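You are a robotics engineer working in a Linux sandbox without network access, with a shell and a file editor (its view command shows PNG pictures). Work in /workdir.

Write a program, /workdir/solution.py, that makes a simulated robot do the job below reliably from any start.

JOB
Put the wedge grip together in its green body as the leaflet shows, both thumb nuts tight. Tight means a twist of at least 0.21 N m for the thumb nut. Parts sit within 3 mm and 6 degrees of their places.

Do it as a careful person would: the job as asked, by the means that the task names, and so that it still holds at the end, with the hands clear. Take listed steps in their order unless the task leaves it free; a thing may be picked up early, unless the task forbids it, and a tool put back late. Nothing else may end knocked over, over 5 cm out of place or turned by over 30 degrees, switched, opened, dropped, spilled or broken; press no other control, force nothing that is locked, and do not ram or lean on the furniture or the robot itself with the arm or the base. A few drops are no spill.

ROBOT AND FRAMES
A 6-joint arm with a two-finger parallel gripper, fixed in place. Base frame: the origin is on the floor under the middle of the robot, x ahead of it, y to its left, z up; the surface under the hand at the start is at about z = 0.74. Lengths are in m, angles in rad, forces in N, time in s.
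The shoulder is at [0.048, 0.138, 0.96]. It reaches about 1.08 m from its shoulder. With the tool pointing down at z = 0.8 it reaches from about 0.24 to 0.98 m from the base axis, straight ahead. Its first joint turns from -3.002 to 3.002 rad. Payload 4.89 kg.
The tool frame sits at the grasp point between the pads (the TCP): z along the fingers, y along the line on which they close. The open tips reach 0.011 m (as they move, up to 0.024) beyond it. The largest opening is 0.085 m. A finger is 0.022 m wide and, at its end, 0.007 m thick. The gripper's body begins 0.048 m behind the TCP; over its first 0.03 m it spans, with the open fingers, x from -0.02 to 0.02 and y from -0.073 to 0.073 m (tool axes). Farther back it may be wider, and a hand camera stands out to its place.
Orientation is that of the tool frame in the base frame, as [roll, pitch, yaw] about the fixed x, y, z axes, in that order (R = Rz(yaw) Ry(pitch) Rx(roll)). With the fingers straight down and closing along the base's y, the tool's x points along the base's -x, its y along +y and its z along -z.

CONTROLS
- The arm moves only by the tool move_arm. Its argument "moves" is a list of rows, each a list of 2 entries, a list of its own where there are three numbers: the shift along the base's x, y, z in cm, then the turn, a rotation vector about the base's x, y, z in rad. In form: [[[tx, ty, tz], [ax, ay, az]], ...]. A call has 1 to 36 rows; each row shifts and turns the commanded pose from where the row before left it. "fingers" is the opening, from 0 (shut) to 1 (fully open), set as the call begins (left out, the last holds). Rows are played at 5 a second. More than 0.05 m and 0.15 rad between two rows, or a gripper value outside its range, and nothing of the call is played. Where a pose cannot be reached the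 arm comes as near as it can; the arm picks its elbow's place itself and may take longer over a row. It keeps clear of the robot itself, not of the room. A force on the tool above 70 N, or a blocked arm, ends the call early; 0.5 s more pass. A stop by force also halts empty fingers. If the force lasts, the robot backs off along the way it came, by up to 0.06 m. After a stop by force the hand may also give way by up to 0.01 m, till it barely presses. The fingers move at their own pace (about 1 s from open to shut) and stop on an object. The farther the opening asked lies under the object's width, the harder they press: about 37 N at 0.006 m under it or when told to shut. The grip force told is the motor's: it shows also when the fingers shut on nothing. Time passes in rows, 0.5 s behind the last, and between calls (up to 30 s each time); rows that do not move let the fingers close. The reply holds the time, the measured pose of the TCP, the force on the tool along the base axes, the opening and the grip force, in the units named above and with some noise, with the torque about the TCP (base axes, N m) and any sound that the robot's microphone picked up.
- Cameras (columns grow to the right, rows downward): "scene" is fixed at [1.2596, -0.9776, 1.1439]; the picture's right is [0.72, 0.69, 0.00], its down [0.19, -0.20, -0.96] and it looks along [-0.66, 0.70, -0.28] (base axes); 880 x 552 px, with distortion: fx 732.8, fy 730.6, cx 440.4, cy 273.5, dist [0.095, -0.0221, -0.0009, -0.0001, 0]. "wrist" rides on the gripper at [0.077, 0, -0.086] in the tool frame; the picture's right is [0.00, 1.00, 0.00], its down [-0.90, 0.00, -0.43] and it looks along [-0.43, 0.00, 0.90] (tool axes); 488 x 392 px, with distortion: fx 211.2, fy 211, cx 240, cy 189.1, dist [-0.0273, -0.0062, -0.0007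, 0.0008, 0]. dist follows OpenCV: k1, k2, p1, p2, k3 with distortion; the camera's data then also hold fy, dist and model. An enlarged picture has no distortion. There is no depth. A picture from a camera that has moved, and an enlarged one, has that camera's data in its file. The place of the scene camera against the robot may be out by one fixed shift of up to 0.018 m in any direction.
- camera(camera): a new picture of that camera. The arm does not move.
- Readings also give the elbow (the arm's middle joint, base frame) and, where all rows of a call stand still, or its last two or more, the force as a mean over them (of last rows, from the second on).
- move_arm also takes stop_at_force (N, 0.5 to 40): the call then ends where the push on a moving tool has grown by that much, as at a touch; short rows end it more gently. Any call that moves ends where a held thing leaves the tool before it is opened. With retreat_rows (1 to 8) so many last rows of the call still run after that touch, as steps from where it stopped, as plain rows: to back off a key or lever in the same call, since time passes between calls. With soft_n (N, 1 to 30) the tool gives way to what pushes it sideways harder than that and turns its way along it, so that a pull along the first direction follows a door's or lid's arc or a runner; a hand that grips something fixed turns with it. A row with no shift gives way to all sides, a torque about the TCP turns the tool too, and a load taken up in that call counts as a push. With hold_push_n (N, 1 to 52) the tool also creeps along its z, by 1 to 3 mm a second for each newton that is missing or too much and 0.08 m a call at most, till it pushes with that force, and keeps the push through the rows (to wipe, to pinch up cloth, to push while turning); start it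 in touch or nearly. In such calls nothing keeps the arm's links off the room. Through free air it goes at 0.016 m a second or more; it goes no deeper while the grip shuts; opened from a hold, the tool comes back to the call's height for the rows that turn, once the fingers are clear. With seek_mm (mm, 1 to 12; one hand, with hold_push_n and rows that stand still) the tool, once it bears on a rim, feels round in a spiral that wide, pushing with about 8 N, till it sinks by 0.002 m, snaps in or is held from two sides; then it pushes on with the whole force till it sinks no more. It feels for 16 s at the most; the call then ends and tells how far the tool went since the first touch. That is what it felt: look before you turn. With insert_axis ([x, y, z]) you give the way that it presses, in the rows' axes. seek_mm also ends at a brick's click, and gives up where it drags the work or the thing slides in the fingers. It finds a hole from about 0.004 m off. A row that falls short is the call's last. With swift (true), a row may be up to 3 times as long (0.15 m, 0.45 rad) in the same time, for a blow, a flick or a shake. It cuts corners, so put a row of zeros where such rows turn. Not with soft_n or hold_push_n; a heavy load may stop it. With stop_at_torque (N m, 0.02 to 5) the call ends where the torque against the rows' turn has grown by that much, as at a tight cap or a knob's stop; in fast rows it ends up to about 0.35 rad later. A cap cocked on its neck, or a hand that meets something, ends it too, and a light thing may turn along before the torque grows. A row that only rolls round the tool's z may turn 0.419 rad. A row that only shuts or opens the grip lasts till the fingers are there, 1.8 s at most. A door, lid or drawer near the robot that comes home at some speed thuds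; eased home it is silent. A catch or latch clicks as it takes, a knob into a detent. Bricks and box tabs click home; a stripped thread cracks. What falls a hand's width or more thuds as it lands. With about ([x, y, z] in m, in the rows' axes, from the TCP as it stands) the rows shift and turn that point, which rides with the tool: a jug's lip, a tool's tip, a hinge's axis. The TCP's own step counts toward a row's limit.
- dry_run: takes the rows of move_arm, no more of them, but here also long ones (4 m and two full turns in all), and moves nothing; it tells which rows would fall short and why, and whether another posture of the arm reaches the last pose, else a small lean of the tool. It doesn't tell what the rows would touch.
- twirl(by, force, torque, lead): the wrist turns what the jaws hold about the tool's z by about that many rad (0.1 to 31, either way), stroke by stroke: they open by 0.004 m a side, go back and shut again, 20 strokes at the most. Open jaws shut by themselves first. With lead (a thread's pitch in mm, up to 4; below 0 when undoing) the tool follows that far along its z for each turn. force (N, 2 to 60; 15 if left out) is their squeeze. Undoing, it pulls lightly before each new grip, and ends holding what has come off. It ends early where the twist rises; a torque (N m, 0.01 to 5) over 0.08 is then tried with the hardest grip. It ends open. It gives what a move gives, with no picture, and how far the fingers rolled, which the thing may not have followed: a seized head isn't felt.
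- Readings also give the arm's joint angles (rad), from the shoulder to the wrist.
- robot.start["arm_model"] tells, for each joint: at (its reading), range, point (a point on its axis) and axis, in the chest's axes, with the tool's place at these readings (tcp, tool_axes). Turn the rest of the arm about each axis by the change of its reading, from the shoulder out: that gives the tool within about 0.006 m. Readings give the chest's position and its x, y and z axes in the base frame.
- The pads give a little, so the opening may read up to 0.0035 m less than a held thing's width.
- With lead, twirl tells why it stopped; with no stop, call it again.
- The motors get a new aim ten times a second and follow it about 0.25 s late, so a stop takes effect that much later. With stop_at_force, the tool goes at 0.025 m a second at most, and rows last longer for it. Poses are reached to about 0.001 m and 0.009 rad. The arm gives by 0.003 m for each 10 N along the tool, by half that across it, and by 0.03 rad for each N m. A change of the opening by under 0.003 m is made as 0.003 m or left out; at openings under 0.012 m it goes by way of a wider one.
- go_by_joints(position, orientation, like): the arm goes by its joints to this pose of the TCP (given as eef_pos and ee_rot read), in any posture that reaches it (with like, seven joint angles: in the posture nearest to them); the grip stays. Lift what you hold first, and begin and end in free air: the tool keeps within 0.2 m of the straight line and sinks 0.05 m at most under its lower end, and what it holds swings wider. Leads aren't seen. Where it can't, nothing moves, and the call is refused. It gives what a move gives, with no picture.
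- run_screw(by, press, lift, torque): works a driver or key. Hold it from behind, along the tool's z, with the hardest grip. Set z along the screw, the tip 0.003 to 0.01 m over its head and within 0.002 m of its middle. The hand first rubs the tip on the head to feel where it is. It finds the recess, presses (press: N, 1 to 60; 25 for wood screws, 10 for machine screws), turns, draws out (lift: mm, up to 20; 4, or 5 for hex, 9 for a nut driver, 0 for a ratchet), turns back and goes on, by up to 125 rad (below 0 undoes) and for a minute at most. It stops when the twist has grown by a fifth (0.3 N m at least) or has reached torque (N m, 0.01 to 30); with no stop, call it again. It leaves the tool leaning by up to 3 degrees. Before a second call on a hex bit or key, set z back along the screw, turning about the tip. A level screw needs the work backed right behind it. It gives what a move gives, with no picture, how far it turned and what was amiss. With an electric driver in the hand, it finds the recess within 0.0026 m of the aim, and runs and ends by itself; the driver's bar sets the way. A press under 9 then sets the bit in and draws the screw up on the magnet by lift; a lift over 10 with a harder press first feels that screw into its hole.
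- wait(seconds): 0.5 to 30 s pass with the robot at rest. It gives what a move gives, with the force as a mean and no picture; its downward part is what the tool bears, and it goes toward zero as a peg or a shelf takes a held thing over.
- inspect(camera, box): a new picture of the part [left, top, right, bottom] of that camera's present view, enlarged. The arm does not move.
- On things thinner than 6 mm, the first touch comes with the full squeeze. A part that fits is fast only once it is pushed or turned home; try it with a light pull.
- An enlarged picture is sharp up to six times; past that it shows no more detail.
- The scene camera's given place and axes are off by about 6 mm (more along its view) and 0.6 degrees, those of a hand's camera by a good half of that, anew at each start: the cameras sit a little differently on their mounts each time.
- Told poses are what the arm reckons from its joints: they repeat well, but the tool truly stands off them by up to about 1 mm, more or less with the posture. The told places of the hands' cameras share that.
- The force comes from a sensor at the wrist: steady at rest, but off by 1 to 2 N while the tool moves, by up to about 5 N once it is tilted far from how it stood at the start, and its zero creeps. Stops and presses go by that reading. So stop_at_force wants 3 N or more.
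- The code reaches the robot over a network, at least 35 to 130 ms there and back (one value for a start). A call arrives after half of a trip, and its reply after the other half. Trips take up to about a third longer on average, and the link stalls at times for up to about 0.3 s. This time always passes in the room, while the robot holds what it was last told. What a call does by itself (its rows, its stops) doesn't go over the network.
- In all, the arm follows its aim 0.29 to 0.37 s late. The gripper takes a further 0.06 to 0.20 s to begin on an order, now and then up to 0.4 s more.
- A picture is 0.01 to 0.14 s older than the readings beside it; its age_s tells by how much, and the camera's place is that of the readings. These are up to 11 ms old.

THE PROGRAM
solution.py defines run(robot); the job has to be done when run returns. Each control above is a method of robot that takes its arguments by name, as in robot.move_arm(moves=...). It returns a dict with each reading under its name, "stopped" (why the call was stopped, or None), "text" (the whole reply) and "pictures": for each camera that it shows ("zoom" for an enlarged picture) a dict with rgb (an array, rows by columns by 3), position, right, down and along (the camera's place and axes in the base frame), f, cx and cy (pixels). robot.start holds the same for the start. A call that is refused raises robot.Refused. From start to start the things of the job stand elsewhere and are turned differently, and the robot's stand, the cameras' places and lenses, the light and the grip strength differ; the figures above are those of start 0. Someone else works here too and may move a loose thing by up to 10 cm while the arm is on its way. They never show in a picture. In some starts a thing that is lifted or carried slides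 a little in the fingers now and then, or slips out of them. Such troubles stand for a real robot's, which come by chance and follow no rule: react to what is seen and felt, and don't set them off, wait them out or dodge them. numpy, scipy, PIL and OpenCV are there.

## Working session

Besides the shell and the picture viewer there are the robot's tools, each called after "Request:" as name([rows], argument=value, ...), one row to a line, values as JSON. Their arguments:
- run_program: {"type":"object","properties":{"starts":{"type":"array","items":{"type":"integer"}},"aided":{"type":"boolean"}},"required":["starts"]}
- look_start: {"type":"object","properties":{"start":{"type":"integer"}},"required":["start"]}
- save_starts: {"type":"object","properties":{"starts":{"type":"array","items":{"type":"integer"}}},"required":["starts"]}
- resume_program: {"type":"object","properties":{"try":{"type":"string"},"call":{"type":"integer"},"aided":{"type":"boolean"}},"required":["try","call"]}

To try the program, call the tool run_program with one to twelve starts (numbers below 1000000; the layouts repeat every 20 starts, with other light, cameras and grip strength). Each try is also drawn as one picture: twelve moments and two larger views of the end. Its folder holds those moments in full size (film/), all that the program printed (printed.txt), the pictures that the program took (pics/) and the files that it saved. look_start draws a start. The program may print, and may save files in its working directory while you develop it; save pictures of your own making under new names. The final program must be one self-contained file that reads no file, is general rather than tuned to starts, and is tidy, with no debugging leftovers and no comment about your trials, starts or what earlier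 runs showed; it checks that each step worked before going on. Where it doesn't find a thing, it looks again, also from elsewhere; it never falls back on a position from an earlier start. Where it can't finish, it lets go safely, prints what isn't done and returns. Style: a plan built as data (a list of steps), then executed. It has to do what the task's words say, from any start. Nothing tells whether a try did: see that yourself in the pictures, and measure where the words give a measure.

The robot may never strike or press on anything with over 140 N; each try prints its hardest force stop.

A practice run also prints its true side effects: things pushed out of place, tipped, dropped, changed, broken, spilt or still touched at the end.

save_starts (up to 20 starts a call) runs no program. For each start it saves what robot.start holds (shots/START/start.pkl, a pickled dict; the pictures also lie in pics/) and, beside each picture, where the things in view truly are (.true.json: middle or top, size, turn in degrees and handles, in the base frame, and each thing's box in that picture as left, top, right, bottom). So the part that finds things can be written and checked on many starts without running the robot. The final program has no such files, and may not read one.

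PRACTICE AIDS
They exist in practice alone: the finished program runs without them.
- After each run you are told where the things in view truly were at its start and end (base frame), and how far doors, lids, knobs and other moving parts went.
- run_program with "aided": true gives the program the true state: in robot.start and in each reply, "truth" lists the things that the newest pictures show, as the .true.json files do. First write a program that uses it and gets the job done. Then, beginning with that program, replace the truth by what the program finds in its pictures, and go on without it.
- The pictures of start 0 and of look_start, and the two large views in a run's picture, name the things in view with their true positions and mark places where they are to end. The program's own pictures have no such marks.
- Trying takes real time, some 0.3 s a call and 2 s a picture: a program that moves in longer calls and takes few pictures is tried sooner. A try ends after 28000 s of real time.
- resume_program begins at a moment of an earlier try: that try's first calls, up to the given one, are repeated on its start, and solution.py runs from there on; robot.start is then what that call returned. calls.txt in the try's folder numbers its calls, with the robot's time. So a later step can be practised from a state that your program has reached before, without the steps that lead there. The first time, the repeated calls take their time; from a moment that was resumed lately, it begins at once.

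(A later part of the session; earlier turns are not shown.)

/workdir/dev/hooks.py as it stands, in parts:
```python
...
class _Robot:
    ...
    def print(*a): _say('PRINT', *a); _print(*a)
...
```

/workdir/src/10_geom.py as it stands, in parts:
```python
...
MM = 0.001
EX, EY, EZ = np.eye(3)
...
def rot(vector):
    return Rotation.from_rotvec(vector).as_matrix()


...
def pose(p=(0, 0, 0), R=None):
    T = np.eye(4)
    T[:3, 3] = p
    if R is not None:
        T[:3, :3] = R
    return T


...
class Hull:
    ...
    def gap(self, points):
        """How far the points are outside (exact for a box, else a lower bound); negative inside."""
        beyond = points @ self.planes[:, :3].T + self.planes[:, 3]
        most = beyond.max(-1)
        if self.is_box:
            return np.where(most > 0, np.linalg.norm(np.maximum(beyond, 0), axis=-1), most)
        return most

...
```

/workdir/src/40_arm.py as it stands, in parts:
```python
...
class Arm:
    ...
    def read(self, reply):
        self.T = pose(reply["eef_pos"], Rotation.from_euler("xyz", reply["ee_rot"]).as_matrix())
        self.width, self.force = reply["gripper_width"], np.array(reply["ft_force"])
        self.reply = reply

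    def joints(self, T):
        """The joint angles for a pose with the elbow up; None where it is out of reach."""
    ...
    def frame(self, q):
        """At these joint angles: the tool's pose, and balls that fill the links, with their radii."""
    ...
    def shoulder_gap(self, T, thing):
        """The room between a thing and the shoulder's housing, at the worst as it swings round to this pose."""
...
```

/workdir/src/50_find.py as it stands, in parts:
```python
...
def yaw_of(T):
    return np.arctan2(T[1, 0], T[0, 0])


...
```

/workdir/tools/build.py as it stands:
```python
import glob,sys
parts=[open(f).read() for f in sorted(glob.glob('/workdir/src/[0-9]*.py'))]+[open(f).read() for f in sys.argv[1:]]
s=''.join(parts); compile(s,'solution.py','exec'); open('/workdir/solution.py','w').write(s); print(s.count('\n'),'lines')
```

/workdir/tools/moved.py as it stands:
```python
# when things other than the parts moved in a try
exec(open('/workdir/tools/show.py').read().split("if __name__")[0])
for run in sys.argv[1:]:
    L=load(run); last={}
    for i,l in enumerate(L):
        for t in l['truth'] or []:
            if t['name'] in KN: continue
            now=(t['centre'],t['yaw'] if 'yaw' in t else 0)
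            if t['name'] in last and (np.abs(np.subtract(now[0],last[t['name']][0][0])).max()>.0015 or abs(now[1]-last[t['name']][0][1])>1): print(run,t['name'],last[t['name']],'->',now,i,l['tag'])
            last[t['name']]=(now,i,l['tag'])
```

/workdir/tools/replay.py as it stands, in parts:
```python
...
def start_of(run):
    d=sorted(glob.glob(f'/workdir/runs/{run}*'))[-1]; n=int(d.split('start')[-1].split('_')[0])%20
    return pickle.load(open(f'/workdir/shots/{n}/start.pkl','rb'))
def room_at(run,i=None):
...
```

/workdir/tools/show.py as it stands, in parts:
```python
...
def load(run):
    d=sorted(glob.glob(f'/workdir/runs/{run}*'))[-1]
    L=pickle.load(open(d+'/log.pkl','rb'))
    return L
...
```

```bash
cd /workdir && cat src/30_vision.py; cat dev/hooks.py; cat tools/replay.py tools/tr.sh
```

```text
# ---------------------------------------------------------------- pictures

BINS, REACHES = 8, (1, 2, 3, 4, 6, 8, 11, 16, 24)


def has_tint(colours, tint, grey):
    r, g, b = np.moveaxis((colours + np.float32(3)) / np.float32(grey), -1, 0)
    return tint(g, np.log(r / g), np.log(b / g))


class View:
    """One picture without distortion, its camera's place, and the hand that stands in it."""

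    def __init__(self, picture, mount, hand=()):
        self.rgb, self.f = picture["rgb"], float(picture["f"])
        self.centre = np.array([picture["cx"], picture["cy"]], float)
        self.whole = "dist" in picture
        if self.whole:
            straight = np.array([[self.f, 0, picture["cx"]], [0, self.f, picture["cy"]], [0, 0, 1]])
            lens = straight.copy()
            lens[1, 1] = picture["fy"]
            maps = cv2.initUndistortRectifyMap(lens, np.array(picture["dist"], float), None, straight,
                                               self.rgb.shape[1::-1], cv2.CV_32FC1)
            self.rgb = cv2.remap(self.rgb, *maps, cv2.INTER_CUBIC, borderMode=cv2.BORDER_REPLICATE)
        u, _, vt = np.linalg.svd(np.c_[picture["right"], picture["down"], picture["along"]])
        self.told = pose(picture["position"], u @ vt)
        self.mount, self.hand = mount, list(hand)
        self.size = np.array(self.rgb.shape[1::-1])
        self.tone = cv2.GaussianBlur(16 * np.sqrt(self.rgb.astype(np.float32) + 8), (0, 0), 0.7)
        self.responses = {}

    @property
    def T(self):
        return self.told @ self.mount

    @property
    def eye(self):
        return self.T[:3, 3]

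    def local(self, points):
        return apply(inv(self.T), points)

    def project(self, points):
        q = self.local(points)
        return q[..., :2] / np.maximum(q[..., 2:], 0.01) * self.f + self.centre

    def on_level(self, pixels, z):
        """Where the rays through these pixels meet the height z."""
        q = (np.asarray(pixels, float) - self.centre) / self.f
        ray = np.concatenate([q, np.ones_like(q[..., :1])], -1) @ self.T[:3, :3].T
        return self.eye + ray * (z - self.eye[2]) / np.minimum(ray[..., 2:], -0.02)

    def scale(self, point):
        """Pixels to the metre at that point."""
        return self.f / max(self.local(point)[2], 0.01)

    def inside(self, pixels, border=1):
        return np.all((pixels >= border) & (pixels < self.size - 1 - border), -1)

    def sees(self, points, screens=(), border=1):
        """Which points lie in the picture with nothing before them."""
        seen = self.inside(self.project(points), border)
        middle = points.mean(0)
        radius = np.linalg.norm(points - middle, axis=1).max()
        for hull in self.hand + list(screens):
            if hull.in_way(middle, radius, self.eye):
                seen[seen] = ~hull.hides(points[seen], self.eye)
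        return seen

    def sample(self, image, points):
        pixels = np.clip(self.project(points).round(), 0, self.size - 1).astype(int)
        return image[..., pixels[:, 1], pixels[:, 0]]

    def tinted(self, tint, grey):
        """Which pixels have that colour."""
        return has_tint(cv2.blur(self.rgb, (3, 3)), tint, grey).astype(np.float32)

    def share(self, tint, grey, points):
        """The share of these points that show that colour."""
        return has_tint(self.sample(np.moveaxis(cv2.blur(self.rgb, (3, 3)), 2, 0), points).T, tint, grey).mean()

    def edges(self):
        """For each direction, how strong an edge runs through each pixel, from 0 to 100."""
        tone = cv2.GaussianBlur(self.tone, (0, 0), 0.6)
        gx, gy = (cv2.Sobel(tone, cv2.CV_32F, *d, scale=1 / 8) for d in ((1, 0), (0, 1)))
        xx, xy, yy = (cv2.GaussianBlur(np.sum(a, 2), (0, 0), 0.8) for a in (gx * gx, gx * gy, gy * gy))
        sharp = np.hypot(xx - yy, 2 * xy)
        strength, direction = 100 * sharp / (sharp + 16), np.arctan2(2 * xy, xx - yy)
        return [np.uint8(strength * np.maximum(np.cos(direction - 2 * np.pi * b / BINS), 0) ** 2) for b in range(BINS)]

    def response(self, reach):
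        """For each direction, by how much edges within so many pixels run that way rather than across it."""
        reach = min(REACHES, key=lambda r: abs(r - reach))
        if reach not in self.responses:
            disc = cv2.getStructuringElement(cv2.MORPH_ELLIPSE, (2 * reach + 1,) * 2)
            maps = np.array([cv2.blur(cv2.dilate(edges, disc), (reach // 2 * 2 + 1,) * 2) for edges in self.edges], np.int8)
            self.responses = dict(list(self.responses.items())[-2:])
            self.responses[reach] = maps - np.roll(maps, BINS // 2, 0) // 2
        return self.responses[reach]

    def trace(self, shape, T, screens=(), most=None):
        """The visible edge points of a shape: in the room, in the picture, and their normals there."""
        index, rim = shape.visible(T, self.eye, screens, most)
        points = apply(T, shape.points[index])
        pixels = self.project(points)
        along = unit(self.project(points + 1e-4 * shape.tangents[index] @ T[:3, :3].T) - pixels)
        return points, pixels, np.c_[-along[:, 1], along[:, 0]], rim

    def nearest_edges(self, pixels, normals, spread):
        """Along each normal, the offset to the likeliest edge, and its strength."""
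        steps = np.arange(-np.ceil(2 * spread + 2), np.ceil(2 * spread + 2) + 0.1, 0.5)
        along = np.c_[normals[:, 1], -normals[:, 0]]
        line = pixels[:, None] + steps[:, None] * normals[:, None]
        profile = sum(cv2.remap(self.tone, (line + k * along[:, None]).astype(np.float32), None, cv2.INTER_CUBIC,
                                borderMode=cv2.BORDER_REPLICATE) for k in (-1.5, 0, 1.5)) / 3
        slope = np.linalg.norm(profile[:, 2:] - profile[:, :-2], axis=2)
        before, here, after, steps = slope[:, :-2], slope[:, 1:-1], slope[:, 2:], steps[2:-2]
        merit = (here >= after) * (here > before) * np.sqrt(np.maximum(here - 2, 0)) * np.exp(-0.5 * (steps / spread) ** 2)
        best = np.arange(len(pixels)), merit.argmax(1)
        bend = np.minimum(before[best] - 2 * here[best] + after[best], -1e-6)
        offset = steps[best[1]] + np.clip(0.25 * (before[best] - after[best]) / bend, -0.5, 0.5)
        return offset, np.clip((here[best] - 2) / 6, 0, 1) * (merit[best] > 0)


def sweep(shape, views, poses, shifts, slack, screens=()):
    """How well edges bear out each pose at each shift, give or take the slack: a table of scores."""
    scores, middle = [], apply(poses[0], shape.middle)
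    before = [[h for h in view.hand + list(screens) if h.in_way(middle, 1.2 * shape.radius, view.eye)] for view in views]
    for T in poses:
        total, count = np.zeros(len(shifts)), np.zeros(len(shifts))
        for view, hulls in zip(views, before):
            points, _, normals, _ = view.trace(shape, T, hulls, most=200)
            bins = np.round(np.arctan2(normals[:, 1], normals[:, 0]) * BINS / np.pi).astype(int) % BINS
            q = view.local(points).astype(np.float32) + (shifts @ view.T[:3, :3]).astype(np.float32)[:, None]
            zoom = view.f / np.maximum(q[..., 2], 0.01)
            u, v = ((q[..., k] * zoom + (view.centre[k] + 0.5)).astype(int) for k in (0, 1))
            seen = (u > 0) & (v > 0) & (u < view.size[0]) & (v < view.size[1])
            response = view.response(slack * view.scale(apply(T, shape.middle)))
            total += np.sum(response[bins, v * seen, u * seen] * seen, 1, int) / 100
            count += seen.sum(1)
        scores.append(total / (count + 25))
    return np.array(scores)


def grid(radius, step):
    line = np.arange(-int(radius / step), int(radius / step) + 1) * step
    points = np.array([(x, y, 0) for x in line for y in line])
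    return points[np.linalg.norm(points, axis=1) <= radius]


def best_guesses(shape, views, poses, shifts, slack, count, screens=()):
    """The best scoring poses of a sweep that differ from each other."""
    scores = sweep(shape, views, poses, shifts, slack, screens)
    guesses = []
    for i in np.argsort(-scores.max(1)):
        T = shifted(poses[i], shifts[scores[i].argmax()])
        if all(angle_between(T, other) > 0.2 or distance(T, other) > 4 * slack for other in guesses):
            guesses.append(T)
        if len(guesses) == count:
            break
    return guesses


def fit(shape, views, T, spreads, give, screens=(), axes=np.eye(3), mount=None):
    """Pulls a shape's edges onto those in the views.

    spreads: how far to look for an edge, round by round; give: how freely the pose may shift and
    turn along the axes. With a mount, the camera's mount is corrected along with the pose.
    """
    start, n = T, 6 if mount is None else 12
    frame = np.kron(np.eye(4), axes)
    stiffness = (frame / np.square(np.r_[give, [5 * MM] * 3, [0.01] * 3]) @ frame.T)[:n, :n]
    for spread in spreads:
        middle = apply(T, shape.middle)
        rows, misses, weights, widths = [], [], [], []
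        for view in views:
            points, pixels, normals, _ = view.trace(shape, T, view.hand + list(screens), most=2500)
            keep = view.inside(pixels, 3)
            if keep.sum() < 5:
                continue
            points, pixels, normals = points[keep], pixels[keep], normals[keep]
            width = max(spread * view.scale(middle), 1.0)
            offset, strength = view.nearest_edges(pixels, normals, width)
            q = view.local(points)
            pull = np.c_[normals, -np.sum(normals * q[:, :2], 1) / q[:, 2]] * view.f / q[:, 2:]
            push = pull @ view.T[:3, :3].T
            rows.append(np.c_[push, np.cross(points - middle, push), -pull, -np.cross(q, pull)])
            misses.append(offset)
            weights.append(strength)
            widths.append(np.full(len(offset), width))
        if not rows:
            break
        J, miss, weight, width = np.vstack(rows)[:, :n], *map(np.concatenate, (misses, weights, widths))
        strayed = np.r_[middle - apply(start, shape.middle), rotvec(T[:3, :3] @ start[:3, :3].T)]
        if mount is not None:
            strayed = np.r_[strayed, mount[:3, 3], rotvec(mount[:3, :3])]
        step = np.zeros(n)
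        for softness in (1.5, 1.0, 0.7, 0.5, 0.4, 0.4):
            w = weight / (1 + ((miss - J @ step) / (softness * width)) ** 2) ** 2 / (4 * width ** 2)
            step = np.linalg.solve((J * w[:, None]).T @ J + stiffness, J.T @ (w * miss) - stiffness @ strayed)
        T = shifted(turned(T, step[3:6], middle), step[:3])
        if mount is not None:
            mount[:] = mount @ pose(step[6:9], rot(step[9:]))
    return T


def support(shape, views, T, screens=(), slack=0.25 * MM):
    """The share of a shape's visible edges that the views bear out, its outline counting most."""
    hits, count = 0.0, 0.0
    for view in views:
        points, pixels, normals, rim = view.trace(shape, T, view.hand + list(screens), most=1500)
        keep = view.inside(pixels, 3)
        if keep.any():
            scale = view.scale(points.mean(0))
            width = max(slack * scale, 0.8)
            offset, strength = view.nearest_edges(pixels[keep], normals[keep], width)
            weight = np.where(rim[keep], 1.0, 0.4) * min(1.5 * shape.step * scale, 1)
            hits += np.sum(weight * np.minimum(2 * strength, 1) / (1 + (offset / width) ** 4))
            count += weight.sum()
    return hits / (count + 15)


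def narrowing(start, end=0.25 * MM):
    """Search spreads that shrink from start to end."""
    return list(np.geomspace(start, end, 2 + int(2.2 * np.log(start / end)))) + [end]


def level(shift, turn, lift=1 * MM):
    """The give of a thing that stands flat."""
    return [shift, shift, lift, 0.002, 0.002, turn]


def loose(shift, turn):
    return [shift] * 3 + [turn] * 3


# ======================= development hooks
import pickle as _pickle, time as _time, traceback as _tb
_LOG = []
_TXT = []
def _say(*a):
    _TXT.append(' '.join(str(x) for x in a))
def _v(x, k=1000, n=1): return str(np.round(np.asarray(x) * k, n).tolist())
def _pp(T): return _v(T[:3, 3]) + _v(np.degrees(Rotation.from_matrix(T[:3, :3]).as_euler('xyz')), 1)
class _Robot:
    def __init__(s, r): s.r, s.start, s.Refused, s.n, s.truth = r, r.start, r.Refused, 0, {}
    def __getattr__(s, name):
        def call(**k):
            s.n += 1
            o = getattr(s.r, name)(**k)
            if name in ('move_arm', 'twirl', 'wait'):
                _say(f'    #{s.n} {name}', len(k.get('moves', [])), {a: (round(b, 3) if isinstance(b, float) else b) for a, b in k.items() if a != 'moves'} or '', 't', o['time'], _v(o['eef_pos']), 'F', o['ft_force'], 'w', o['gripper_width'], o['grip_force'], o['stopped'] or '',
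                     *[l for l in o['text'].split('\n') if (name == 'twirl' or 'seek_mm' in k) and not l.startswith(('time','eef','ee_','ft_','grip','joint','elbow','chest','mean','wrist','stopped')) or 'sound' in l or 'heard' in l])
            else:
                pic = list(o['pictures'].values())[0]
                s.pic = pic
                if o.get('truth'): s.truth = o['truth']
            return o
        return call
_take = Eyes.take
def _take2(self, camera, points=None):
    v = _take(self, camera, points)
    v.id = len(_LOG)
    pic = dict(self.robot.pic); pic['rgb'] = cv2.imencode('.jpg', pic['rgb'], [1, 97, cv2.IMWRITE_JPEG_SAMPLING_FACTOR, cv2.IMWRITE_JPEG_SAMPLING_FACTOR_444])[1]
    _LOG.append(dict(tag=f'#{self.robot.n}', cam=camera, pic=pic, T=self.arm.T, w=self.arm.width, mount=self.mounts[camera].copy(), truth=self.robot.truth))
    return v
Eyes.take = _take2
_F = []
def _note(views, part, screens=None):
    for v in views:
        _LOG[v.id].setdefault('fits', []).append((part.kind.name, part.T.copy()))
        _LOG[v.id]['mount'] = v.mount.copy()
        _LOG[v.id]['room'] = _snap()
def _snap():
    r = _F[0].room
    return dict(body=r.body.T, leaflet=r.leaflet and r.leaflet.T, boards={k: b.T for k, b in r.boards.items()}, clutter={k: b.T for k, b in r.clutter.items()},
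                parts=[(p.kind.name, p.T, p.seat) for p in r.parts], grey=r.grey, table=r.arm.table)
def _err(part):
    tr = [t for t in (_F[0].robot.truth or []) if t['name'] == part.kind.name]
    if not tr: return ''
    t = min(tr, key=lambda t: np.linalg.norm(part.middle - t['centre']))
    return 'err' + _v(part.middle - t['centre']) + f" yaw {t['yaw']} tilt {t['tilt']}"
def _wrap(cls, name, after=None):
    f = getattr(cls, name)
    def g(self, *a, **k):
        t = _time.process_time()
        try:
            r = f(self, *a, **k)
        except Trouble as e:
            _say(f'  {name} TROUBLE {e}'); raise
        _say(f'  {name} [{_time.process_time() - t:.1f}s #{_F[0].robot.n}]', after(self, r, *a, **k) if after else '')
        return r
    setattr(cls, name, g)
def _mv(m): return 'None' if m is None else f"cost {m.cost:.2f} seats {m.seats} w {m.grasp.width*1e3:.0f} open {m.opening*1e3:.0f} rel {m.release*1e3:.0f} pick {_pp(m.start @ m.grasp.pose)} end {_pp(m.end @ m.grasp.pose)}"
def _ex(self, r, part, views):
    _note(views, part); sc = self.screens(part)
    return f"{r} {part.kind.name} {_pp(part.T)} views {[v.id for v in views]} {[round(float(self.judge(part.kind, [v], part.T, sc)), 2) for v in views]} {_err(part)}"
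def _gr(self, views):
    _note(views, self.held); sc = self.room.screens(self.held)
    return f"grip {_pp(self.grip)} views {[v.id for v in views]} {[round(float(support(self.held.shape, [v], self.held.T, sc)), 2) for v in views]} {_err(self.held)}"
def _sv(self, r, *a, **k):
    _LOG[-1]['room'] = _snap()
    return f"pics {len(_LOG)} body {_pp(self.body.T)} leaf {self.leaflet and _pp(self.leaflet.T)} boards {list(self.boards)} clutter {list(self.clutter)} scene {self.eyes.scene_true}" + ''.join(f"\n      {p.kind.name} {_v(p.middle)} up {_v(p.T[2,:3],1,2)}" for p in self.parts if p.seat is None)
_wl = Room.watch_leaflet
def _wl2(self):
    n = len(_LOG); _wl(self)
    if len(_LOG) > n: _say('  leaflet', _pp(self.leaflet.T), round(self.arm.shoulder_gap(self.arm.aim, self.leaflet), 4), [(t['centre'], t['yaw']) for t in _F[0].robot.truth if 'leaflet' in t['name']])
Room.watch_leaflet = _wl2
_wrap(Room, 'confirm', lambda s, r, p: f'{p.kind.name} {p in s.parts}'); _wrap(Room, 'survey', _sv); _wrap(Room, 'search', _sv); _wrap(Room, 'examine', _ex)
_wrap(Room, 'true_cameras', lambda s, r: _pp(s.eyes.mounts['wrist']))
_wrap(Room, 'reckon_body', lambda s, v, sc: _pp(s.body.T) + f' {support(BODY, v, s.body.T, sc):.2f}')
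_wrap(Planner, 'choose', lambda s, r, *a: _mv(r))
_wrap(Fitter, 'take', lambda s, r, *a: _mv(r)); _wrap(Fitter, 'look_at_grip', _gr)
_wrap(Fitter, 'insert', lambda s, r, *a: f'height {s.height_over(r)*1e3:.1f}'); _wrap(Fitter, 'set_down'); _wrap(Fitter, 'recover')
_cs = Fitter.check_seat
def _cs2(self, step, part):
    n = len(_LOG)
    try: return _cs(self, step, part)
    finally:
        for l in _LOG[n:]: l.setdefault('fits', []).append((part.kind.name, part.T.copy())); l['room'] = _snap()
        seat = part.kind.likest(self.room.body.T @ step.seat, part.T)
        _say('  SEAT', step.name, 'off', _v((part.middle - apply(seat, part.shape.middle)) @ self.room.body.T[:3, :3]), 'deg', round(np.degrees(angle_between(seat, part.T)), 1), 'views', list(range(n, len(_LOG))), _err(part))
Fitter.check_seat = _cs2
_do = Fitter.do
def _do2(self, step):
    _say('STEP', step.name, '#', self.robot.n)
    if STOP_AT and step.name == STOP_AT: return False
    return _do(self, step)
Fitter.do = _do2
_init = Fitter.__init__
def _init2(self, robot):
    _F[:] = [self]; _init(self, robot)
Fitter.__init__ = _init2
_run = run
STOP_AT = None
def run(robot):
    _LOG.clear(); _TXT.clear()
    global print
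    _print = __import__('builtins').print
    def print(*a): _say('PRINT', *a); _print(*a)
    try: _run(_Robot(robot))
    except Exception: print(_tb.format_exc()[-1200:])
    finally:
        _pickle.dump(_LOG, open('log.pkl', 'wb')); open('trace.txt', 'w').write('\n'.join(_TXT) + '\n')
# builds a Room from a try's log, for offline work
exec(open('/workdir/tools/show.py').read().split("if __name__")[0])
class FakeRobot:
    def __init__(s,start): s.start=start
def start_of(run):
    d=sorted(glob.glob(f'/workdir/runs/{run}*'))[-1]; n=int(d.split('start')[-1].split('_')[0])%20
    return pickle.load(open(f'/workdir/shots/{n}/start.pkl','rb'))
def room_at(run,i=None):
    L=load(run); st=start_of(run); rb=FakeRobot(st); arm=Arm(rb); eyes=Eyes(rb,arm); room=Room(arm,eyes)
    if i is None: i=next(j for j,l in enumerate(L) if 'room' in l)
    r=next(m['room'] for m in L[i:] if 'room' in m)
    room.body=Thing(BODY,r['body']); arm.table=r['table']; room.grey=r['grey']
    if r['leaflet'] is not None: room.leaflet=Thing(LEAFLET,r['leaflet'],.001)
    room.boards={k:Thing({-1:JAW_BOARD,1:PIN_BOARD}[k],T,.0005) for k,T in r['boards'].items()}
    if 'tub' in r['clutter']: room.clutter.update(tub=Thing(TUB,r['clutter']['tub'],.005),washing=Thing(WASHING,r['clutter']['tub'],soft=True))
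    for n,T,s in r['parts']:
        p=Part(KN[n],T); p.seat=s; room.parts.append(p)
    wm=[l['mount'] for l in L[:i+1] if l['cam']=='wrist'][-1]; eyes.mounts['wrist'][:]=wm
    for l in L[:i+1]:
        if l['cam']=='wrist': l['mount']=wm
    return L,room,i
#!/bin/bash
# usage: tr.sh RUN  -> the trace without plain moves
d=$(ls -d /workdir/runs/$1* | tail -1)
grep -v -E "^    #[0-9]+ move_arm .*[0-9] $" $d/trace.txt | sed -e 's/the force on the tool changed by as much as was asked.*/touch/' -e 's/move_arm //' -e "s/{'stop_at_force': \([0-9]*\)}/sf\1/" -e 's/, /,/g' | cut -c1-${2:-200}
```

```bash
cd /workdir && export OMP_NUM_THREADS=1 && cat > /tmp/t1.py <<'EOF'
exec(open('/workdir/tools/replay.py').read())
L,room,i=room_at('012_start2')
arm=room.arm
print(arm.foot, room.leaflet.T[:3,3], np.degrees(yaw_of(room.leaflet.T)))
fr=room.leaflet.frame
print(len(fr), fr[:,2].max(), (fr[:,2]>arm.foot[2]-0.08).sum())
pts=fr[fr[:,2]>arm.foot[2]-0.08]-arm.foot
print(np.hypot(pts[:,0],pts[:,1]).min())
for q1 in np.arange(-0.6,-1.8,-0.1):
    out,side,up=(pts@rot(q1*EZ)).T
    print(round(q1,2), np.maximum(np.hypot(out,up)-0.063,np.abs(side)-0.222).min().round(4))
import pickle
o=pickle.load(open('/workdir/runs/013_start2/out.pkl','rb'))
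print(type(o), len(o))
for x in o[:20]: print(x if len(str(x))<300 else str(x)[:300])
EOF
python tools/build.py dev/hooks.py; python /tmp/t1.py; cat tools/show.py | head -30
```

```text
1855 lines
[ 0.0599 -0.0001  0.9599] [ 0.3313 -0.1213  0.7402] 92.06416585130393
176 1.0045590694517599 86
0.21121612574353255
-0.6 0.0675
-0.7 0.0492
-0.8 0.0304
-0.9 0.0094
-1.0 0.0005
-1.1 -0.0055
-1.2 -0.0055
-1.3 -0.0091
-1.4 -0.012
-1.5 -0.0112
-1.6 -0.0117
-1.7 -0.0115
-1.8 -0.011
<class 'list'> 16
([-0.602, 0.571, 0.0, 0.949, 1.487, 1.768, 1.756], [0.6967, -0.3325, 1.097], [], {'position': array([ 1.2644, -0.7739,  1.0832]), 'right': array([0.6768, 0.7362, 0.    ]), 'down': array([ 0.17  , -0.1563, -0.973 ]), 'along': array([-0.7163,  0.6585, -0.2309]), 'f': 2145.4, 'cx': 930.7, 'cy': 621.5, 
([-0.953, 0.571, 0.0, 0.948, 1.485, 1.765, 1.756], [0.5443, -0.5305, 1.0973], [], {'position': array([ 1.2644, -0.7739,  1.0832]), 'right': array([0.6768, 0.7362, 0.    ]), 'down': array([ 0.17  , -0.1563, -0.973 ]), 'along': array([-0.7163,  0.6585, -0.2309]), 'f': 2145.4, 'cx': 930.7, 'cy': 621.5,
([-1.002, 0.569, 0.0, 0.953, 1.489, 1.765, 1.754], [0.5174, -0.5535, 1.0972], [], {'position': array([ 1.2644, -0.7739,  1.0832]), 'right': array([0.6768, 0.7362, 0.    ]), 'down': array([ 0.17  , -0.1563, -0.973 ]), 'along': array([-0.7163,  0.6585, -0.2309]), 'f': 2145.4, 'cx': 930.7, 'cy': 621.5,
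([-1.051, 0.574, 0.0, 0.942, 1.478, 1.766, 1.756], [0.4895, -0.5756, 1.0973], [], {'position': array([ 1.2644, -0.7739,  1.0832]), 'right': array([0.6768, 0.7362, 0.    ]), 'down': array([ 0.17  , -0.1563, -0.973 ]), 'along': array([-0.7163,  0.6585, -0.2309]), 'f': 2145.4, 'cx': 930.7, 'cy': 621.5,
([-1.101, 0.574, 0.0, 0.942, 1.478, 1.766, 1.758], [0.4604, -0.5966, 1.0973], [], {'position': array([ 1.2644, -0.7739,  1.0832]), 'right': array([0.6768, 0.7362, 0.    ]), 'down': array([ 0.17  , -0.1563, -0.973 ]), 'along': array([-0.7163,  0.6585, -0.2309]), 'f': 2145.4, 'cx': 930.7, 'cy': 621.5,
([-1.152, 0.574, 0.0, 0.942, 1.478, 1.768, 1.759], [0.4297, -0.6158, 1.0973], [], {'position': array([ 1.2644, -0.7739,  1.0832]), 'right': array([0.6768, 0.7362, 0.    ]), 'down': array([ 0.17  , -0.1563, -0.973 ]), 'along': array([-0.7163,  0.6585, -0.2309]), 'f': 2145.4, 'cx': 930.7, 'cy': 621.5,
([-1.201, 0.572, 0.0, 0.944, 1.48, 1.768, 1.756], [0.3982, -0.6335, 1.0972], [], {'position': array([ 1.2644, -0.7739,  1.0832]), 'right': array([0.6768, 0.7362, 0.    ]), 'down': array([ 0.17  , -0.1563, -0.973 ]), 'along': array([-0.7163,  0.6585, -0.2309]), 'f': 2145.4, 'cx': 930.7, 'cy': 621.5, 
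([-1.251, 0.574, 0.0, 0.944, 1.48, 1.768, 1.758], [0.3664, -0.6498, 1.0971], [], {'position': array([ 1.2644, -0.7739,  1.0832]), 'right': array([0.6768, 0.7362, 0.    ]), 'down': array([ 0.17  , -0.1563, -0.973 ]), 'along': array([-0.7163,  0.6585, -0.2309]), 'f': 2145.4, 'cx': 930.7, 'cy': 621.5, 
([-1.3, 0.572, 0.0, 0.944, 1.48, 1.768, 1.759], [0.3335, -0.664, 1.0969], [], {'position': array([ 1.2644, -0.7739,  1.0832]), 'right': array([0.6768, 0.7362, 0.    ]), 'down': array([ 0.17  , -0.1563, -0.973 ]), 'along': array([-0.7163,  0.6585, -0.2309]), 'f': 2145.4, 'cx': 930.7, 'cy': 621.5, 'ag
([-1.351, 0.572, 0.0, 0.946, 1.48, 1.77, 1.761], [0.3001, -0.6765, 1.0969], [], {'position': array([ 1.2644, -0.7739,  1.0832]), 'right': array([0.6768, 0.7362, 0.    ]), 'down': array([ 0.17  , -0.1563, -0.973 ]), 'along': array([-0.7163,  0.6585, -0.2309]), 'f': 2145.4, 'cx': 930.7, 'cy': 621.5, '
([-1.4, 0.572, 0.0, 0.946, 1.48, 1.77, 1.761], [0.2657, -0.6875, 1.097], [], {'position': array([ 1.2644, -0.7739,  1.0832]), 'right': array([0.6768, 0.7362, 0.    ]), 'down': array([ 0.17  , -0.1563, -0.973 ]), 'along': array([-0.7163,  0.6585, -0.2309]), 'f': 2145.4, 'cx': 930.7, 'cy': 621.5, 'age
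([-1.45, 0.572, 0.0, 0.946, 1.482, 1.77, 1.759], [0.2314, -0.697, 1.0972], [], {'position': array([ 1.2644, -0.7739,  1.0832]), 'right': array([0.6768, 0.7362, 0.    ]), 'down': array([ 0.17  , -0.1563, -0.973 ]), 'along': array([-0.7163,  0.6585, -0.2309]), 'f': 2145.4, 'cx': 930.7, 'cy': 621.5, 'a
([-1.499, 0.571, 0.0, 0.948, 1.484, 1.772, 1.758], [0.1962, -0.7047, 1.097], [], {'position': array([ 1.2644, -0.7739,  1.0832]), 'right': array([0.6768, 0.7362, 0.    ]), 'down': array([ 0.17  , -0.1563, -0.973 ]), 'along': array([-0.7163,  0.6585, -0.2309]), 'f': 2145.4, 'cx': 930.7, 'cy': 621.5, 
([-1.55, 0.569, 0.0, 0.951, 1.485, 1.77, 1.758], [0.1609, -0.7102, 1.097], [], {'position': array([ 1.2644, -0.7739,  1.0832]), 'right': array([0.6768, 0.7362, 0.    ]), 'down': array([ 0.17  , -0.1563, -0.973 ]), 'along': array([-0.7163,  0.6585, -0.2309]), 'f': 2145.4, 'cx': 930.7, 'cy': 621.5, 'a
([-1.6, 0.571, 0.0, 0.949, 1.484, 1.77, 1.759], [0.1247, -0.7146, 1.097], [], {'position': array([ 1.2644, -0.7739,  1.0832]), 'right': array([0.6768, 0.7362, 0.    ]), 'down': array([ 0.17  , -0.1563, -0.973 ]), 'along': array([-0.7163,  0.6585, -0.2309]), 'f': 2145.4, 'cx': 930.7, 'cy': 621.5, 'ag
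([-1.651, 0.569, 0.0, 0.951, 1.484, 1.768, 1.758], [0.0895, -0.7168, 1.097], [], {'position': array([ 1.2644, -0.7739,  1.0832]), 'right': array([0.6768, 0.7362, 0.    ]), 'down': array([ 0.17  , -0.1563, -0.973 ]), 'along': array([-0.7163,  0.6585, -0.2309]), 'f': 2145.4, 'cx': 930.7, 'cy': 621.5, 
# usage: show.py RUN id id ...   -> /tmp/v.png : pictures of a try with the fits drawn in
exec(open('/workdir/tools/lib.py').read())
KN={k.name:k for k in KINDS}
def load(run):
    d=sorted(glob.glob(f'/workdir/runs/{run}*'))[-1]
    L=pickle.load(open(d+'/log.pkl','rb'))
    return L
def view(l):
    if 'v' not in l:
        pic=dict(l['pic']); pic['rgb']=cv2.imdecode(pic['rgb'],1)
        l['v']=View(pic,l['mount'].copy(),hand_hulls(l['T'],l['w']))
    return l['v']
def items_of(L,i,room=False):
    l=L[i]; it=[(KN[n].shape,T) for n,T in l.get('fits',[])[-1:]]
    if room or not it:
        r=next((m['room'] for m in L[i:] if 'room' in m),None)
        if r:
            it+=[(BODY,r['body'])]+[(KN[n].shape,T) for n,T,s in r['parts']]
            if r['leaflet'] is not None: it.append((LEAFLET,r['leaflet']))
            it+=[({-1:JAW_BOARD,1:PIN_BOARD}[k],T) for k,T in r['boards'].items()]
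    return it
if __name__=='__main__':
    L=load(sys.argv[1]); ims=[]
    for a in sys.argv[2:]:
        i=int(a.rstrip('rn')); v=view(L[i])
        im=draw(v,[] if a.endswith('n') else items_of(L,i,a.endswith('r')),1,label=f"{i} {L[i]['cam']} {L[i]['tag']}")
        ims.append(im)
    n=len(ims); cols=1 if n==1 else 2 if n<=4 else 3; W=1000 if n==1 else 700 if n<=4 else 520; H=int(W*0.8)
    out=np.zeros((H*((n+cols-1)//cols),W*cols,3),np.uint8)
    for j,im in enumerate(ims):
```

```bash
cd /workdir && export OMP_NUM_THREADS=1 && cat > /tmp/t1.py <<'EOF'
exec(open('/workdir/tools/replay.py').read())
L,room,i=room_at('012_start0')
arm=room.arm
print(arm.foot, room.leaflet.T[:3,3], np.degrees(yaw_of(room.leaflet.T)))
fr=room.leaflet.frame
pts=fr[fr[:,2]>arm.foot[2]-0.08]-arm.foot
print(np.hypot(pts[:,0],pts[:,1]).min())
for q1 in np.arange(-0.6,-1.8,-0.1):
    out,side,up=(pts@rot(q1*EZ)).T
    print(round(q1,2), np.maximum(np.hypot(out,up)-0.063,np.abs(side)-0.222).min().round(4))
for l in L:
    q=arm.joints(l['T'])
    t=[t for t in (l['truth'] or []) if 'leaflet' in t['name']]
    if l['cam']=='wrist': print(l['tag'], None if q is None else q.round(2), [(x['centre'],x['yaw']) for x in t])
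EOF
python /tmp/t1.py | awk '!seen[$0]++' | cut -c1-150 | head -70; python tools/moved.py 012_start0
```

```text
[0.0598 0.     0.96  ] [ 0.3393 -0.2061  0.74  ] 91.46180653480961
0.21904306097091988
-0.6 0.1213
-0.7 0.1083
-0.8 0.0937
-0.9 0.0777
-1.0 0.0607
-1.1 0.0417
-1.2 0.0209
-1.3 0.0014
-1.4 -0.0058
-1.5 -0.005
-1.6 -0.0031
-1.7 -0.0051
-1.8 -0.005
#3 [-0.66  0.29  1.73  2.02  1.57  0.52] [([0.339, -0.207, 0.873], 92.0)]
#5 [-1.04  0.35  1.94  2.17  1.14  1.29] [([0.339, -0.207, 0.873], 92.0)]
#7 [-0.64  0.44  1.57  2.01  1.57  2.89] [([0.339, -0.207, 0.873], 92.0)]
#9 [-0.34  0.62  1.49  1.9   1.97 -1.09] [([0.339, -0.207, 0.873], 92.0)]
#11 [-0.27  0.19  1.91  2.1   1.57 -1.46] [([0.339, -0.207, 0.873], 92.0)]
#12 [-0.27  0.19  1.91  2.1   1.57 -1.46] [([0.339, -0.207, 0.873], 92.0)]
#14 [-0.2  -0.    2.32  2.51  1.6   0.19] [([0.339, -0.207, 0.873], 92.0)]
#15 [-0.2  -0.    2.32  2.51  1.6   0.19] [([0.339, -0.207, 0.873], 92.0)]
#17 [-0.69  0.1   1.97  2.24  1.66  0.48] [([0.339, -0.207, 0.873], 92.0)]
#18 [-0.69  0.1   1.97  2.24  1.66  0.48] [([0.339, -0.207, 0.873], 92.0)]
#20 [-0.87  0.23  1.87  2.1   1.57 -2.05] [([0.339, -0.207, 0.873], 92.0)]
#21 [-0.87  0.23  1.87  2.1   1.57 -2.05] [([0.339, -0.207, 0.873], 92.0)]
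#23 [-0.87  0.42  1.45  2.15  1.8  -2.47] [([0.339, -0.207, 0.873], 92.0)]
#24 [-0.87  0.42  1.45  2.15  1.8  -2.47] [([0.339, -0.207, 0.873], 92.0)]
#25 [-0.87  0.42  1.45  2.15  1.8  -2.47] [([0.339, -0.207, 0.873], 92.0)]
#26 [-0.87  0.42  1.45  2.15  1.8  -2.47] [([0.339, -0.207, 0.873], 92.0)]
#27 [-0.87  0.42  1.45  2.15  1.8  -2.47] [([0.339, -0.207, 0.873], 92.0)]
#29 [-1.08  0.19  1.87  2.25  1.51 -0.29] [([0.339, -0.207, 0.873], 92.0)]
#30 [-1.08  0.19  1.87  2.25  1.51 -0.29] [([0.339, -0.207, 0.873], 92.0)]
#31 [-1.08  0.19  1.87  2.25  1.51 -0.29] [([0.339, -0.207, 0.873], 92.0)]
#32 [-1.08  0.19  1.87  2.25  1.51 -0.29] [([0.339, -0.207, 0.873], 92.0)]
#33 [-1.08  0.19  1.87  2.25  1.51 -0.29] [([0.339, -0.207, 0.873], 92.0)]
#37 [-0.46  0.06  2.27  2.46  1.43 -0.84] [([0.339, -0.207, 0.873], 92.0)]
#39 [-0.99  0.7   1.58  2.57  1.76 -2.6 ] [([0.339, -0.207, 0.873], 92.0)]
#42 [-1.12  0.89  1.04  1.93  1.57 -1.43] []
#50 [-0.99  0.7   1.57  2.57  1.76 -2.6 ] [([0.34, -0.207, 0.873], 91.0)]
#52 [-1.06  0.72  1.25  2.28  1.74 -2.66] []
#53 [-1.06  0.72  1.25  2.28  1.74 -2.66] []
#55 [-1.29  0.68  1.31  2.04  1.38 -1.28] []
#56 [-1.29  0.68  1.31  2.04  1.38 -1.28] []
#58 [-0.92  0.75  1.47  2.5   1.78 -2.52] [([0.342, -0.208, 0.873], 91.0)]
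#60 [-1.24  0.91  1.17  2.11  1.04 -1.53] []
#70 [-0.56  0.71  1.79  2.86  1.18 -0.78] [([0.343, -0.208, 0.873], 90.0)]
#78 [-0.43  0.72  1.38  2.1   1.57 -2.8 ] [([0.343, -0.208, 0.873], 90.0)]
#80 [-0.43  0.68  1.42  2.11  1.57 -0.72] [([0.343, -0.208, 0.873], 90.0)]
#86 [-0.69  0.4   1.92  2.32  1.57  0.88] [([0.343, -0.208, 0.873], 90.0)]
#87 [-0.69  0.4   1.92  2.32  1.57  0.88] [([0.343, -0.208, 0.873], 90.0)]
#90 [-0.7   0.41  1.93  2.35  1.57  0.88] [([0.343, -0.208, 0.873], 90.0)]
#91 [-0.7   0.41  1.93  2.35  1.57  0.88] [([0.343, -0.208, 0.873], 90.0)]
#98 [-0.7   0.37  1.91  2.28  1.57  0.88] [([0.343, -0.208, 0.873], 90.0)]
#101 [-0.9   0.34  1.98  2.04  1.36  0.64] [([0.343, -0.208, 0.873], 90.0)]
#104 [-0.53  0.24  2.22  2.53  1.82  1.31] [([0.343, -0.208, 0.873], 90.0)]
#110 [-0.45  0.67  1.69  2.61  1.52 -0.22] [([0.343, -0.208, 0.873], 90.0)]
#118 [-0.45  0.62  1.58  2.38  1.49 -0.44] [([0.343, -0.208, 0.873], 90.0)]
#121 [-0.43  0.67  1.44  2.11  1.57  1.61] [([0.343, -0.208, 0.873], 90.0)]
#127 [-0.61  0.43  1.83  2.27  1.57 -0.36] [([0.343, -0.208, 0.873], 90.0)]
#128 [-0.61  0.43  1.83  2.27  1.57 -0.36] [([0.343, -0.208, 0.873], 90.0)]
#131 [-0.61  0.45  1.84  2.29  1.57 -0.37] [([0.343, -0.208, 0.873], 90.0)]
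#132 [-0.61  0.45  1.84  2.29  1.57 -0.37] [([0.343, -0.208, 0.873], 90.0)]
#139 [-0.61  0.43  1.83  2.25  1.57 -0.37] [([0.343, -0.208, 0.873], 90.0)]
#142 [-0.97  0.69  1.51  2.39  1.61  0.2 ] [([0.343, -0.208, 0.873], 90.0)]
#145 [-0.98  0.79  1.2   1.99  1.57 -1.25] [([0.343, -0.208, 0.873], 90.0)]
#151 [-0.69  0.48  1.75  2.24  1.57 -0.93] [([0.343, -0.208, 0.873], 90.0)]
#152 [-0.69  0.48  1.75  2.24  1.57 -0.93] [([0.343, -0.208, 0.873], 90.0)]
#155 [-0.69  0.5   1.77  2.27  1.57 -0.92] [([0.343, -0.208, 0.873], 90.0)]
012_start0 wedge grip leaflet (([0.34, -0.207, 0.873], 91.0), 28, '#50') -> ([0.342, -0.208, 0.873], 91.0) 33 #58
```

```bash
cd /workdir && export OMP_NUM_THREADS=1 && tools/tr.sh 012_start0 230 | head -60; grep -n "#4[0-9] \|#5[0-9] " runs/012_start0/trace.txt | cut -c1-160
```

```text
  true_cameras [3.9s #9] [-0.8,0.4,3.8][-0.2,-0.0,0.4]
  examine [0.0s #37] True guide pin [500.2,-54.4,772.2][0.0,0.0,0.8] views [25] [0.83] err[0.2,0.6,-0.8] yaw 90.0 tilt 0
  confirm [0.1s #37] guide pin True
  survey [129.0s #37] pics 26 body [599.5,-249.7,740.0][0.0,-0.1,89.8] leaf [339.3,-206.1,740.0][-0.0,-0.1,91.5] boards [-1,1] clutter ['tub','washing'] scene True
      keeper plate [671.8,-45.1,760.3] up [-0.0,0.0,1.0]
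      keeper plate [597.9,-45.0,760.0] up [0.0,-0.0,1.0]
      thumb nut [660.5,64.8,758.3] up [0.0,-0.0,1.0]
      thumb nut [596.6,82.1,758.3] up [0.0,0.0,1.0]
      guide pin [500.7,4.6,772.2] up [0.0,-0.0,1.0]
      guide pin [500.2,-54.4,772.2] up [-0.0,0.0,1.0]
      pusher block [537.6,-657.8,756.7] up [0.0,0.0,1.0]
      toothed jaw [765.3,-528.2,759.5] up [-0.0,0.0,1.0]
      toothed jaw [411.6,-487.8,759.3] up [0.0,0.0,1.0]
      jaw carrier [490.2,-192.3,757.5] up [-0.0,0.0,1.0]
      jaw carrier [588.3,-562.6,764.5] up [0.0,-0.0,-1.0]
STEP pusher block # 37
  choose [0.1s #37] cost 1.59 seats True w 21 open 35 rel 29 pick [526.2,-661.3,789.3][180.0,0.0,-163.0] end [569.1,-237.7,805.7][-180.0,-0.1,89.8]
  examine [0.1s #39] True pusher block [537.0,-658.0,757.0][-0.0,-0.0,17.2] views [26] [0.79] err[-1.0,-0.0,0.0] yaw 17.0 tilt 0
  examine [0.1s #42] True pusher block [537.8,-658.2,757.0][-0.0,0.0,16.9] views [26,27] [0.61,0.8] err[-0.2,-0.2,0.0] yaw 17.0 tilt 0
  take TROUBLE the fingers shut to 0.000 m on the pusher block
PRINT pusher block: the fingers shut to 0.000 m on the pusher block
  choose [0.1s #48] cost 1.59 seats True w 21 open 35 rel 29 pick [526.4,-661.9,789.6][-180.0,-0.0,-163.1] end [569.1,-237.7,805.7][-180.0,-0.1,89.8]
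  examine [1.8s #50] False pusher block [537.9,-658.4,757.0][-0.0,0.0,16.9] views [28] [0.02] err[-51.1,-13.4,0.0] yaw 17.0 tilt 0
  search [5.0s #56] pics 33 body [599.5,-249.7,740.0][0.0,-0.1,89.8] leaf [339.3,-206.1,740.0][-0.0,-0.1,91.5] boards [-1,1] clutter ['tub','washing'] scene True
      keeper plate [671.8,-45.1,760.3] up [-0.0,0.0,1.0]
      keeper plate [597.9,-45.0,760.0] up [0.0,-0.0,1.0]
      thumb nut [660.5,64.8,758.3] up [0.0,-0.0,1.0]
      thumb nut [596.6,82.1,758.3] up [0.0,0.0,1.0]
      guide pin [500.7,4.6,772.2] up [0.0,-0.0,1.0]
      guide pin [500.2,-54.4,772.2] up [-0.0,0.0,1.0]
      toothed jaw [765.3,-528.2,759.5] up [-0.0,0.0,1.0]
      toothed jaw [411.6,-487.8,759.3] up [0.0,0.0,1.0]
      jaw carrier [490.2,-192.3,757.5] up [-0.0,0.0,1.0]
      jaw carrier [588.3,-562.6,764.5] up [0.0,-0.0,-1.0]
      pusher block [590.2,-645.3,756.9] up [-0.0,-0.0,1.0]
  take TROUBLE the pusher block was not where it had been seen
PRINT pusher block: the pusher block was not where it had been seen
  choose [2.6s #56] cost 0.96 seats False w 21 open 35 rel 35 pick [588.5,-645.8,769.9][-180.0,30.0,-163.1] end [758.9,-168.9,770.1][180.0,30.0,122.4]
  examine [0.1s #58] True pusher block [588.9,-644.7,757.0][-0.1,-0.0,17.1] views [33] [0.79] err[-0.1,0.3,0.0] yaw 17.0 tilt 0
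  examine [0.1s #60] True pusher block [589.4,-644.7,757.0][0.0,-0.0,17.1] views [33,34] [0.67,0.94] err[0.4,0.3,0.0] yaw 17.0 tilt 0
  take [0.4s #64] cost 0.96 seats False w 21 open 35 rel 35 pick [587.8,-645.3,770.0][180.0,30.0,-162.9] end [758.9,-168.9,770.1][180.0,30.0,122.4]
  set_down TROUBLE there is no clear way for the arm
PRINT pusher block: there is no clear way for the arm
  set_down TROUBLE there is no clear way for the arm
  recover TROUBLE there is no clear way for the arm
PRINT pusher block: there is no clear way for the arm
  look_at_grip [0.6s #71] grip [5.5,-0.1,11.0][179.9,-29.9,-179.9] views [35,36] [0.73,0.85] err[0.6,0.4,0.4] yaw 17.0 tilt 0
    #73 12 sf4 t 136.2 [758.9,-170.5,769.6] F [0.8,0.0,-5.1] w 0.0208 36.4 stopped in row 8: touch
  set_down [0.7s #76] 
  recover [0.7s #76] 
  choose [0.3s #76] cost 0.48 seats True w 21 open 35 rel 29 pick [759.6,-170.4,790.0][179.9,-0.0,-163.0] end [569.1,-249.7,805.6][-180.0,-0.1,89.8]
  examine [0.5s #78] True pusher block [759.2,-170.3,757.0][0.0,-0.0,16.7] views [37] [0.64] err[-0.8,0.7,0.0] yaw 17.0 tilt 0
  examine [0.1s #80] True pusher block [760.5,-170.0,757.0][-0.0,0.0,16.8] views [37,38] [0.5,0.89] err[0.5,1.0,0.0] yaw 17.0 tilt 0
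  take [0.8s #84] cost 0.48 seats True w 21 open 35 rel 29 pick [760.5,-170.0,789.6][-180.0,-0.0,-163.2] end [569.1,-249.7,805.6][-180.0,-0.1,89.8]
  reckon_body [0.1s #86] [599.4,-249.8,740.2][-0.0,-0.1,89.8] 0.82
  look_at_grip [0.5s #88] grip [1.0,0.2,32.7][-180.0,-0.5,-180.0] views [40,41] [0.68,0.75] err[-0.3,0.8,0.4] yaw -90.0 tilt 0
  reckon_body [0.1s #90] [599.4,-250.1,740.2][-0.0,-0.1,89.7] 0.80
  look_at_grip [0.5s #92] grip [0.5,0.2,32.1][-179.8,-0.2,-179.9] views [43,44] [0.71,0.74] err[0.2,0.5,0.2] yaw -90.0 tilt 0
  insert [1.5s #94] height 0.5
  SEAT pusher block off [0.2,0.2,-0.2] deg 0.4 views [45,46] err[-0.3,0.2,0.0] yaw -90.0 tilt 0
31:    #40 move_arm 5 {'fingers': 0.41} t 53.3 [537.2, -568.4, 832.9] F [-0.3, 2.4, 0.6] w 0.0343 0.1 
32:    #41 move_arm 12  t 56.7 [525.2, -661.7, 849.7] F [-0.5, 1.1, 0.5] w 0.0343 0.1 
34:    #43 move_arm 2  t 58.8 [526.5, -661.7, 849.8] F [-1.1, 0.8, 0.6] w 0.0343 0.0 
35:    #44 move_arm 17 {'stop_at_force': 6} t 63.1 [526.6, -661.7, 788.9] F [-0.4, 0.3, 1.2] w 0.0343 0.1 
36:    #45 move_arm 5 {'fingers': 0.0} t 66.2 [526.6, -661.7, 789.0] F [-0.2, 0.3, 1.1] w 0.0 30.1 
37:    #46 move_arm 5 {'fingers': 0.41} t 68.7 [526.6, -661.7, 789.0] F [0.1, 0.1, 1.5] w 0.0348 0.1 
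38:    #47 move_arm 8 {'stop_at_force': 12} t 71.6 [526.7, -661.6, 814.2] F [0.0, 1.2, 0.9] w 0.0348 0.0 
39:    #48 move_arm 3  t 73.1 [526.5, -661.5, 844.1] F [-0.6, 1.3, 0.2] w 0.0348 0.1 
43:    #49 move_arm 12  t 76.7 [537.0, -569.8, 833.4] F [-0.6, 1.3, 1.3] w 0.0348 0.1 
45:    #51 move_arm 5  t 81.4 [537.9, -660.7, 928.9] F [-0.7, 1.2, -0.1] w 0.0348 0.1 
46:    #54 move_arm 14  t 86.2 [436.9, -658.0, 900.6] F [0.0, 0.0, 0.3] w 0.0348 0.1 
62:    #57 move_arm 15  t 99.4 [590.4, -556.0, 833.7] F [-1.2, 0.8, 1.3] w 0.0348 0.0 
64:    #59 move_arm 15  t 104.2 [558.6, -654.4, 822.0] F [0.0, -0.7, 2.3] w 0.0348 0.2 
```

```bash
cd /workdir && export OMP_NUM_THREADS=1 && cat > /tmp/t1.py <<'EOF'
exec(open('/workdir/tools/replay.py').read())
L,room,i=room_at('012_start0')
arm=room.arm
def P(p,e): return pose(np.array(p)*MM, Rotation.from_euler('xyz',e,degrees=True).as_matrix())
for T in [P([526.2,-661.3,789.3],[180,0,-163]),P([587.8,-645.3,770.0],[180.0,30.0,-162.9])]+[L[j]['T'] for j in (28,30,32,33,34)]:
    q=arm.joints(T); _,balls,radii=arm.frame(q)
    g=np.min([h.gap(balls) for h in room.leaflet.hulls],0)-radii
    print(q.round(2), g.min().round(4), g.argmin(), balls[g.argmin()].round(3), round(arm.shoulder_gap(T,room.leaflet),4))
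print(room.leaflet.hulls[0].corners.round(3))
st=start_of('012_start0'); print(st['arm_model'])
EOF
python /tmp/t1.py; ls shots/0/ shots/0/pics; python -c "
import json;d=json.load(open('/workdir/shots/0/pics/000_scene.true.json'))
for t in (d if isinstance(d,list) else d['things']):
    if 'leaf' in t['name']: print(t)"
```

```text
[-1.12  0.95  1.08  2.03  1.57 -1.42] 0.0081 9 [ 0.231 -0.037  1.036] 0.037
[-1.2   1.    1.15  2.2   1.05 -1.48] 0.0076 9 [ 0.229 -0.053  1.032] 0.0219
[-0.99  0.7   1.57  2.57  1.76 -2.6 ] 0.027 7 [0.211 0.02  1.038] 0.0619
[-1.06  0.72  1.25  2.28  1.74 -2.66] 0.0228 7 [0.213 0.008 1.037] 0.0499
[-1.29  0.68  1.31  2.04  1.38 -1.28] 0.024 5 [ 0.205 -0.006  1.017] 0.0017
[-0.92  0.75  1.47  2.5   1.78 -2.52] 0.0254 8 [0.218 0.02  1.046] 0.0749
[-1.24  0.91  1.17  2.11  1.04 -1.53] 0.0148 7 [ 0.217 -0.031  1.023] 0.0132
[[ 0.441 -0.414  0.745]
 [ 0.43   0.006  0.746]
 [ 0.428  0.006  0.744]
 [ 0.438 -0.414  0.744]
 [ 0.291 -0.418  1.004]
 [ 0.281  0.002  1.004]
 [ 0.278  0.002  1.003]
 [ 0.289 -0.418  1.003]]
{'at': [0.08517, -0.00087, 0.0, 1.74812, 1.74707, 1.5708, 0.08517], 'range': [[-2.96706, 2.96706], [-1.65806, 1.95477], [0.0, 0.0], [0.03491, 2.86234], [-1.15192, 4.76475], [-2.96706, 2.96706], [-3.05433, 3.05433]], 'point': [[0.06, 0.0, 0.0], [0.0483, 0.1375, 0.0], [0.0483, 0.1375, 0.0], [0.059, 0.0069, 0.425], [0.4435, 0.0397, 0.3562], [0.4327, 0.1663, 0.3562], [0.5324, 0.1748, 0.2562]], 'axis': [[0.0, 0.0, 1.0], [-0.085, 0.9964, 0.0], [0.0, 0.0, 0.0], [-0.085, 0.9964, 0.0], [0.085, -0.9964, 0.0], [-0.9964, -0.085, 0.0002], [-0.0002, 0.0, -1.0]], 'slides': [False, False, False, False, False, False, False], 'tcp': [0.5323, 0.1748, 0.1141], 'tool_axes': [[-1.0, 0.0001, 0.0002], [0.0001, 1.0, 0.0], [-0.0002, 0.0, -1.0]]}
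shots/0/:
pics
start.pkl

shots/0/pics:
000_scene.json
000_scene.png
000_scene.true.json
000_wrist.json
000_wrist.png
000_wrist.true.json
```

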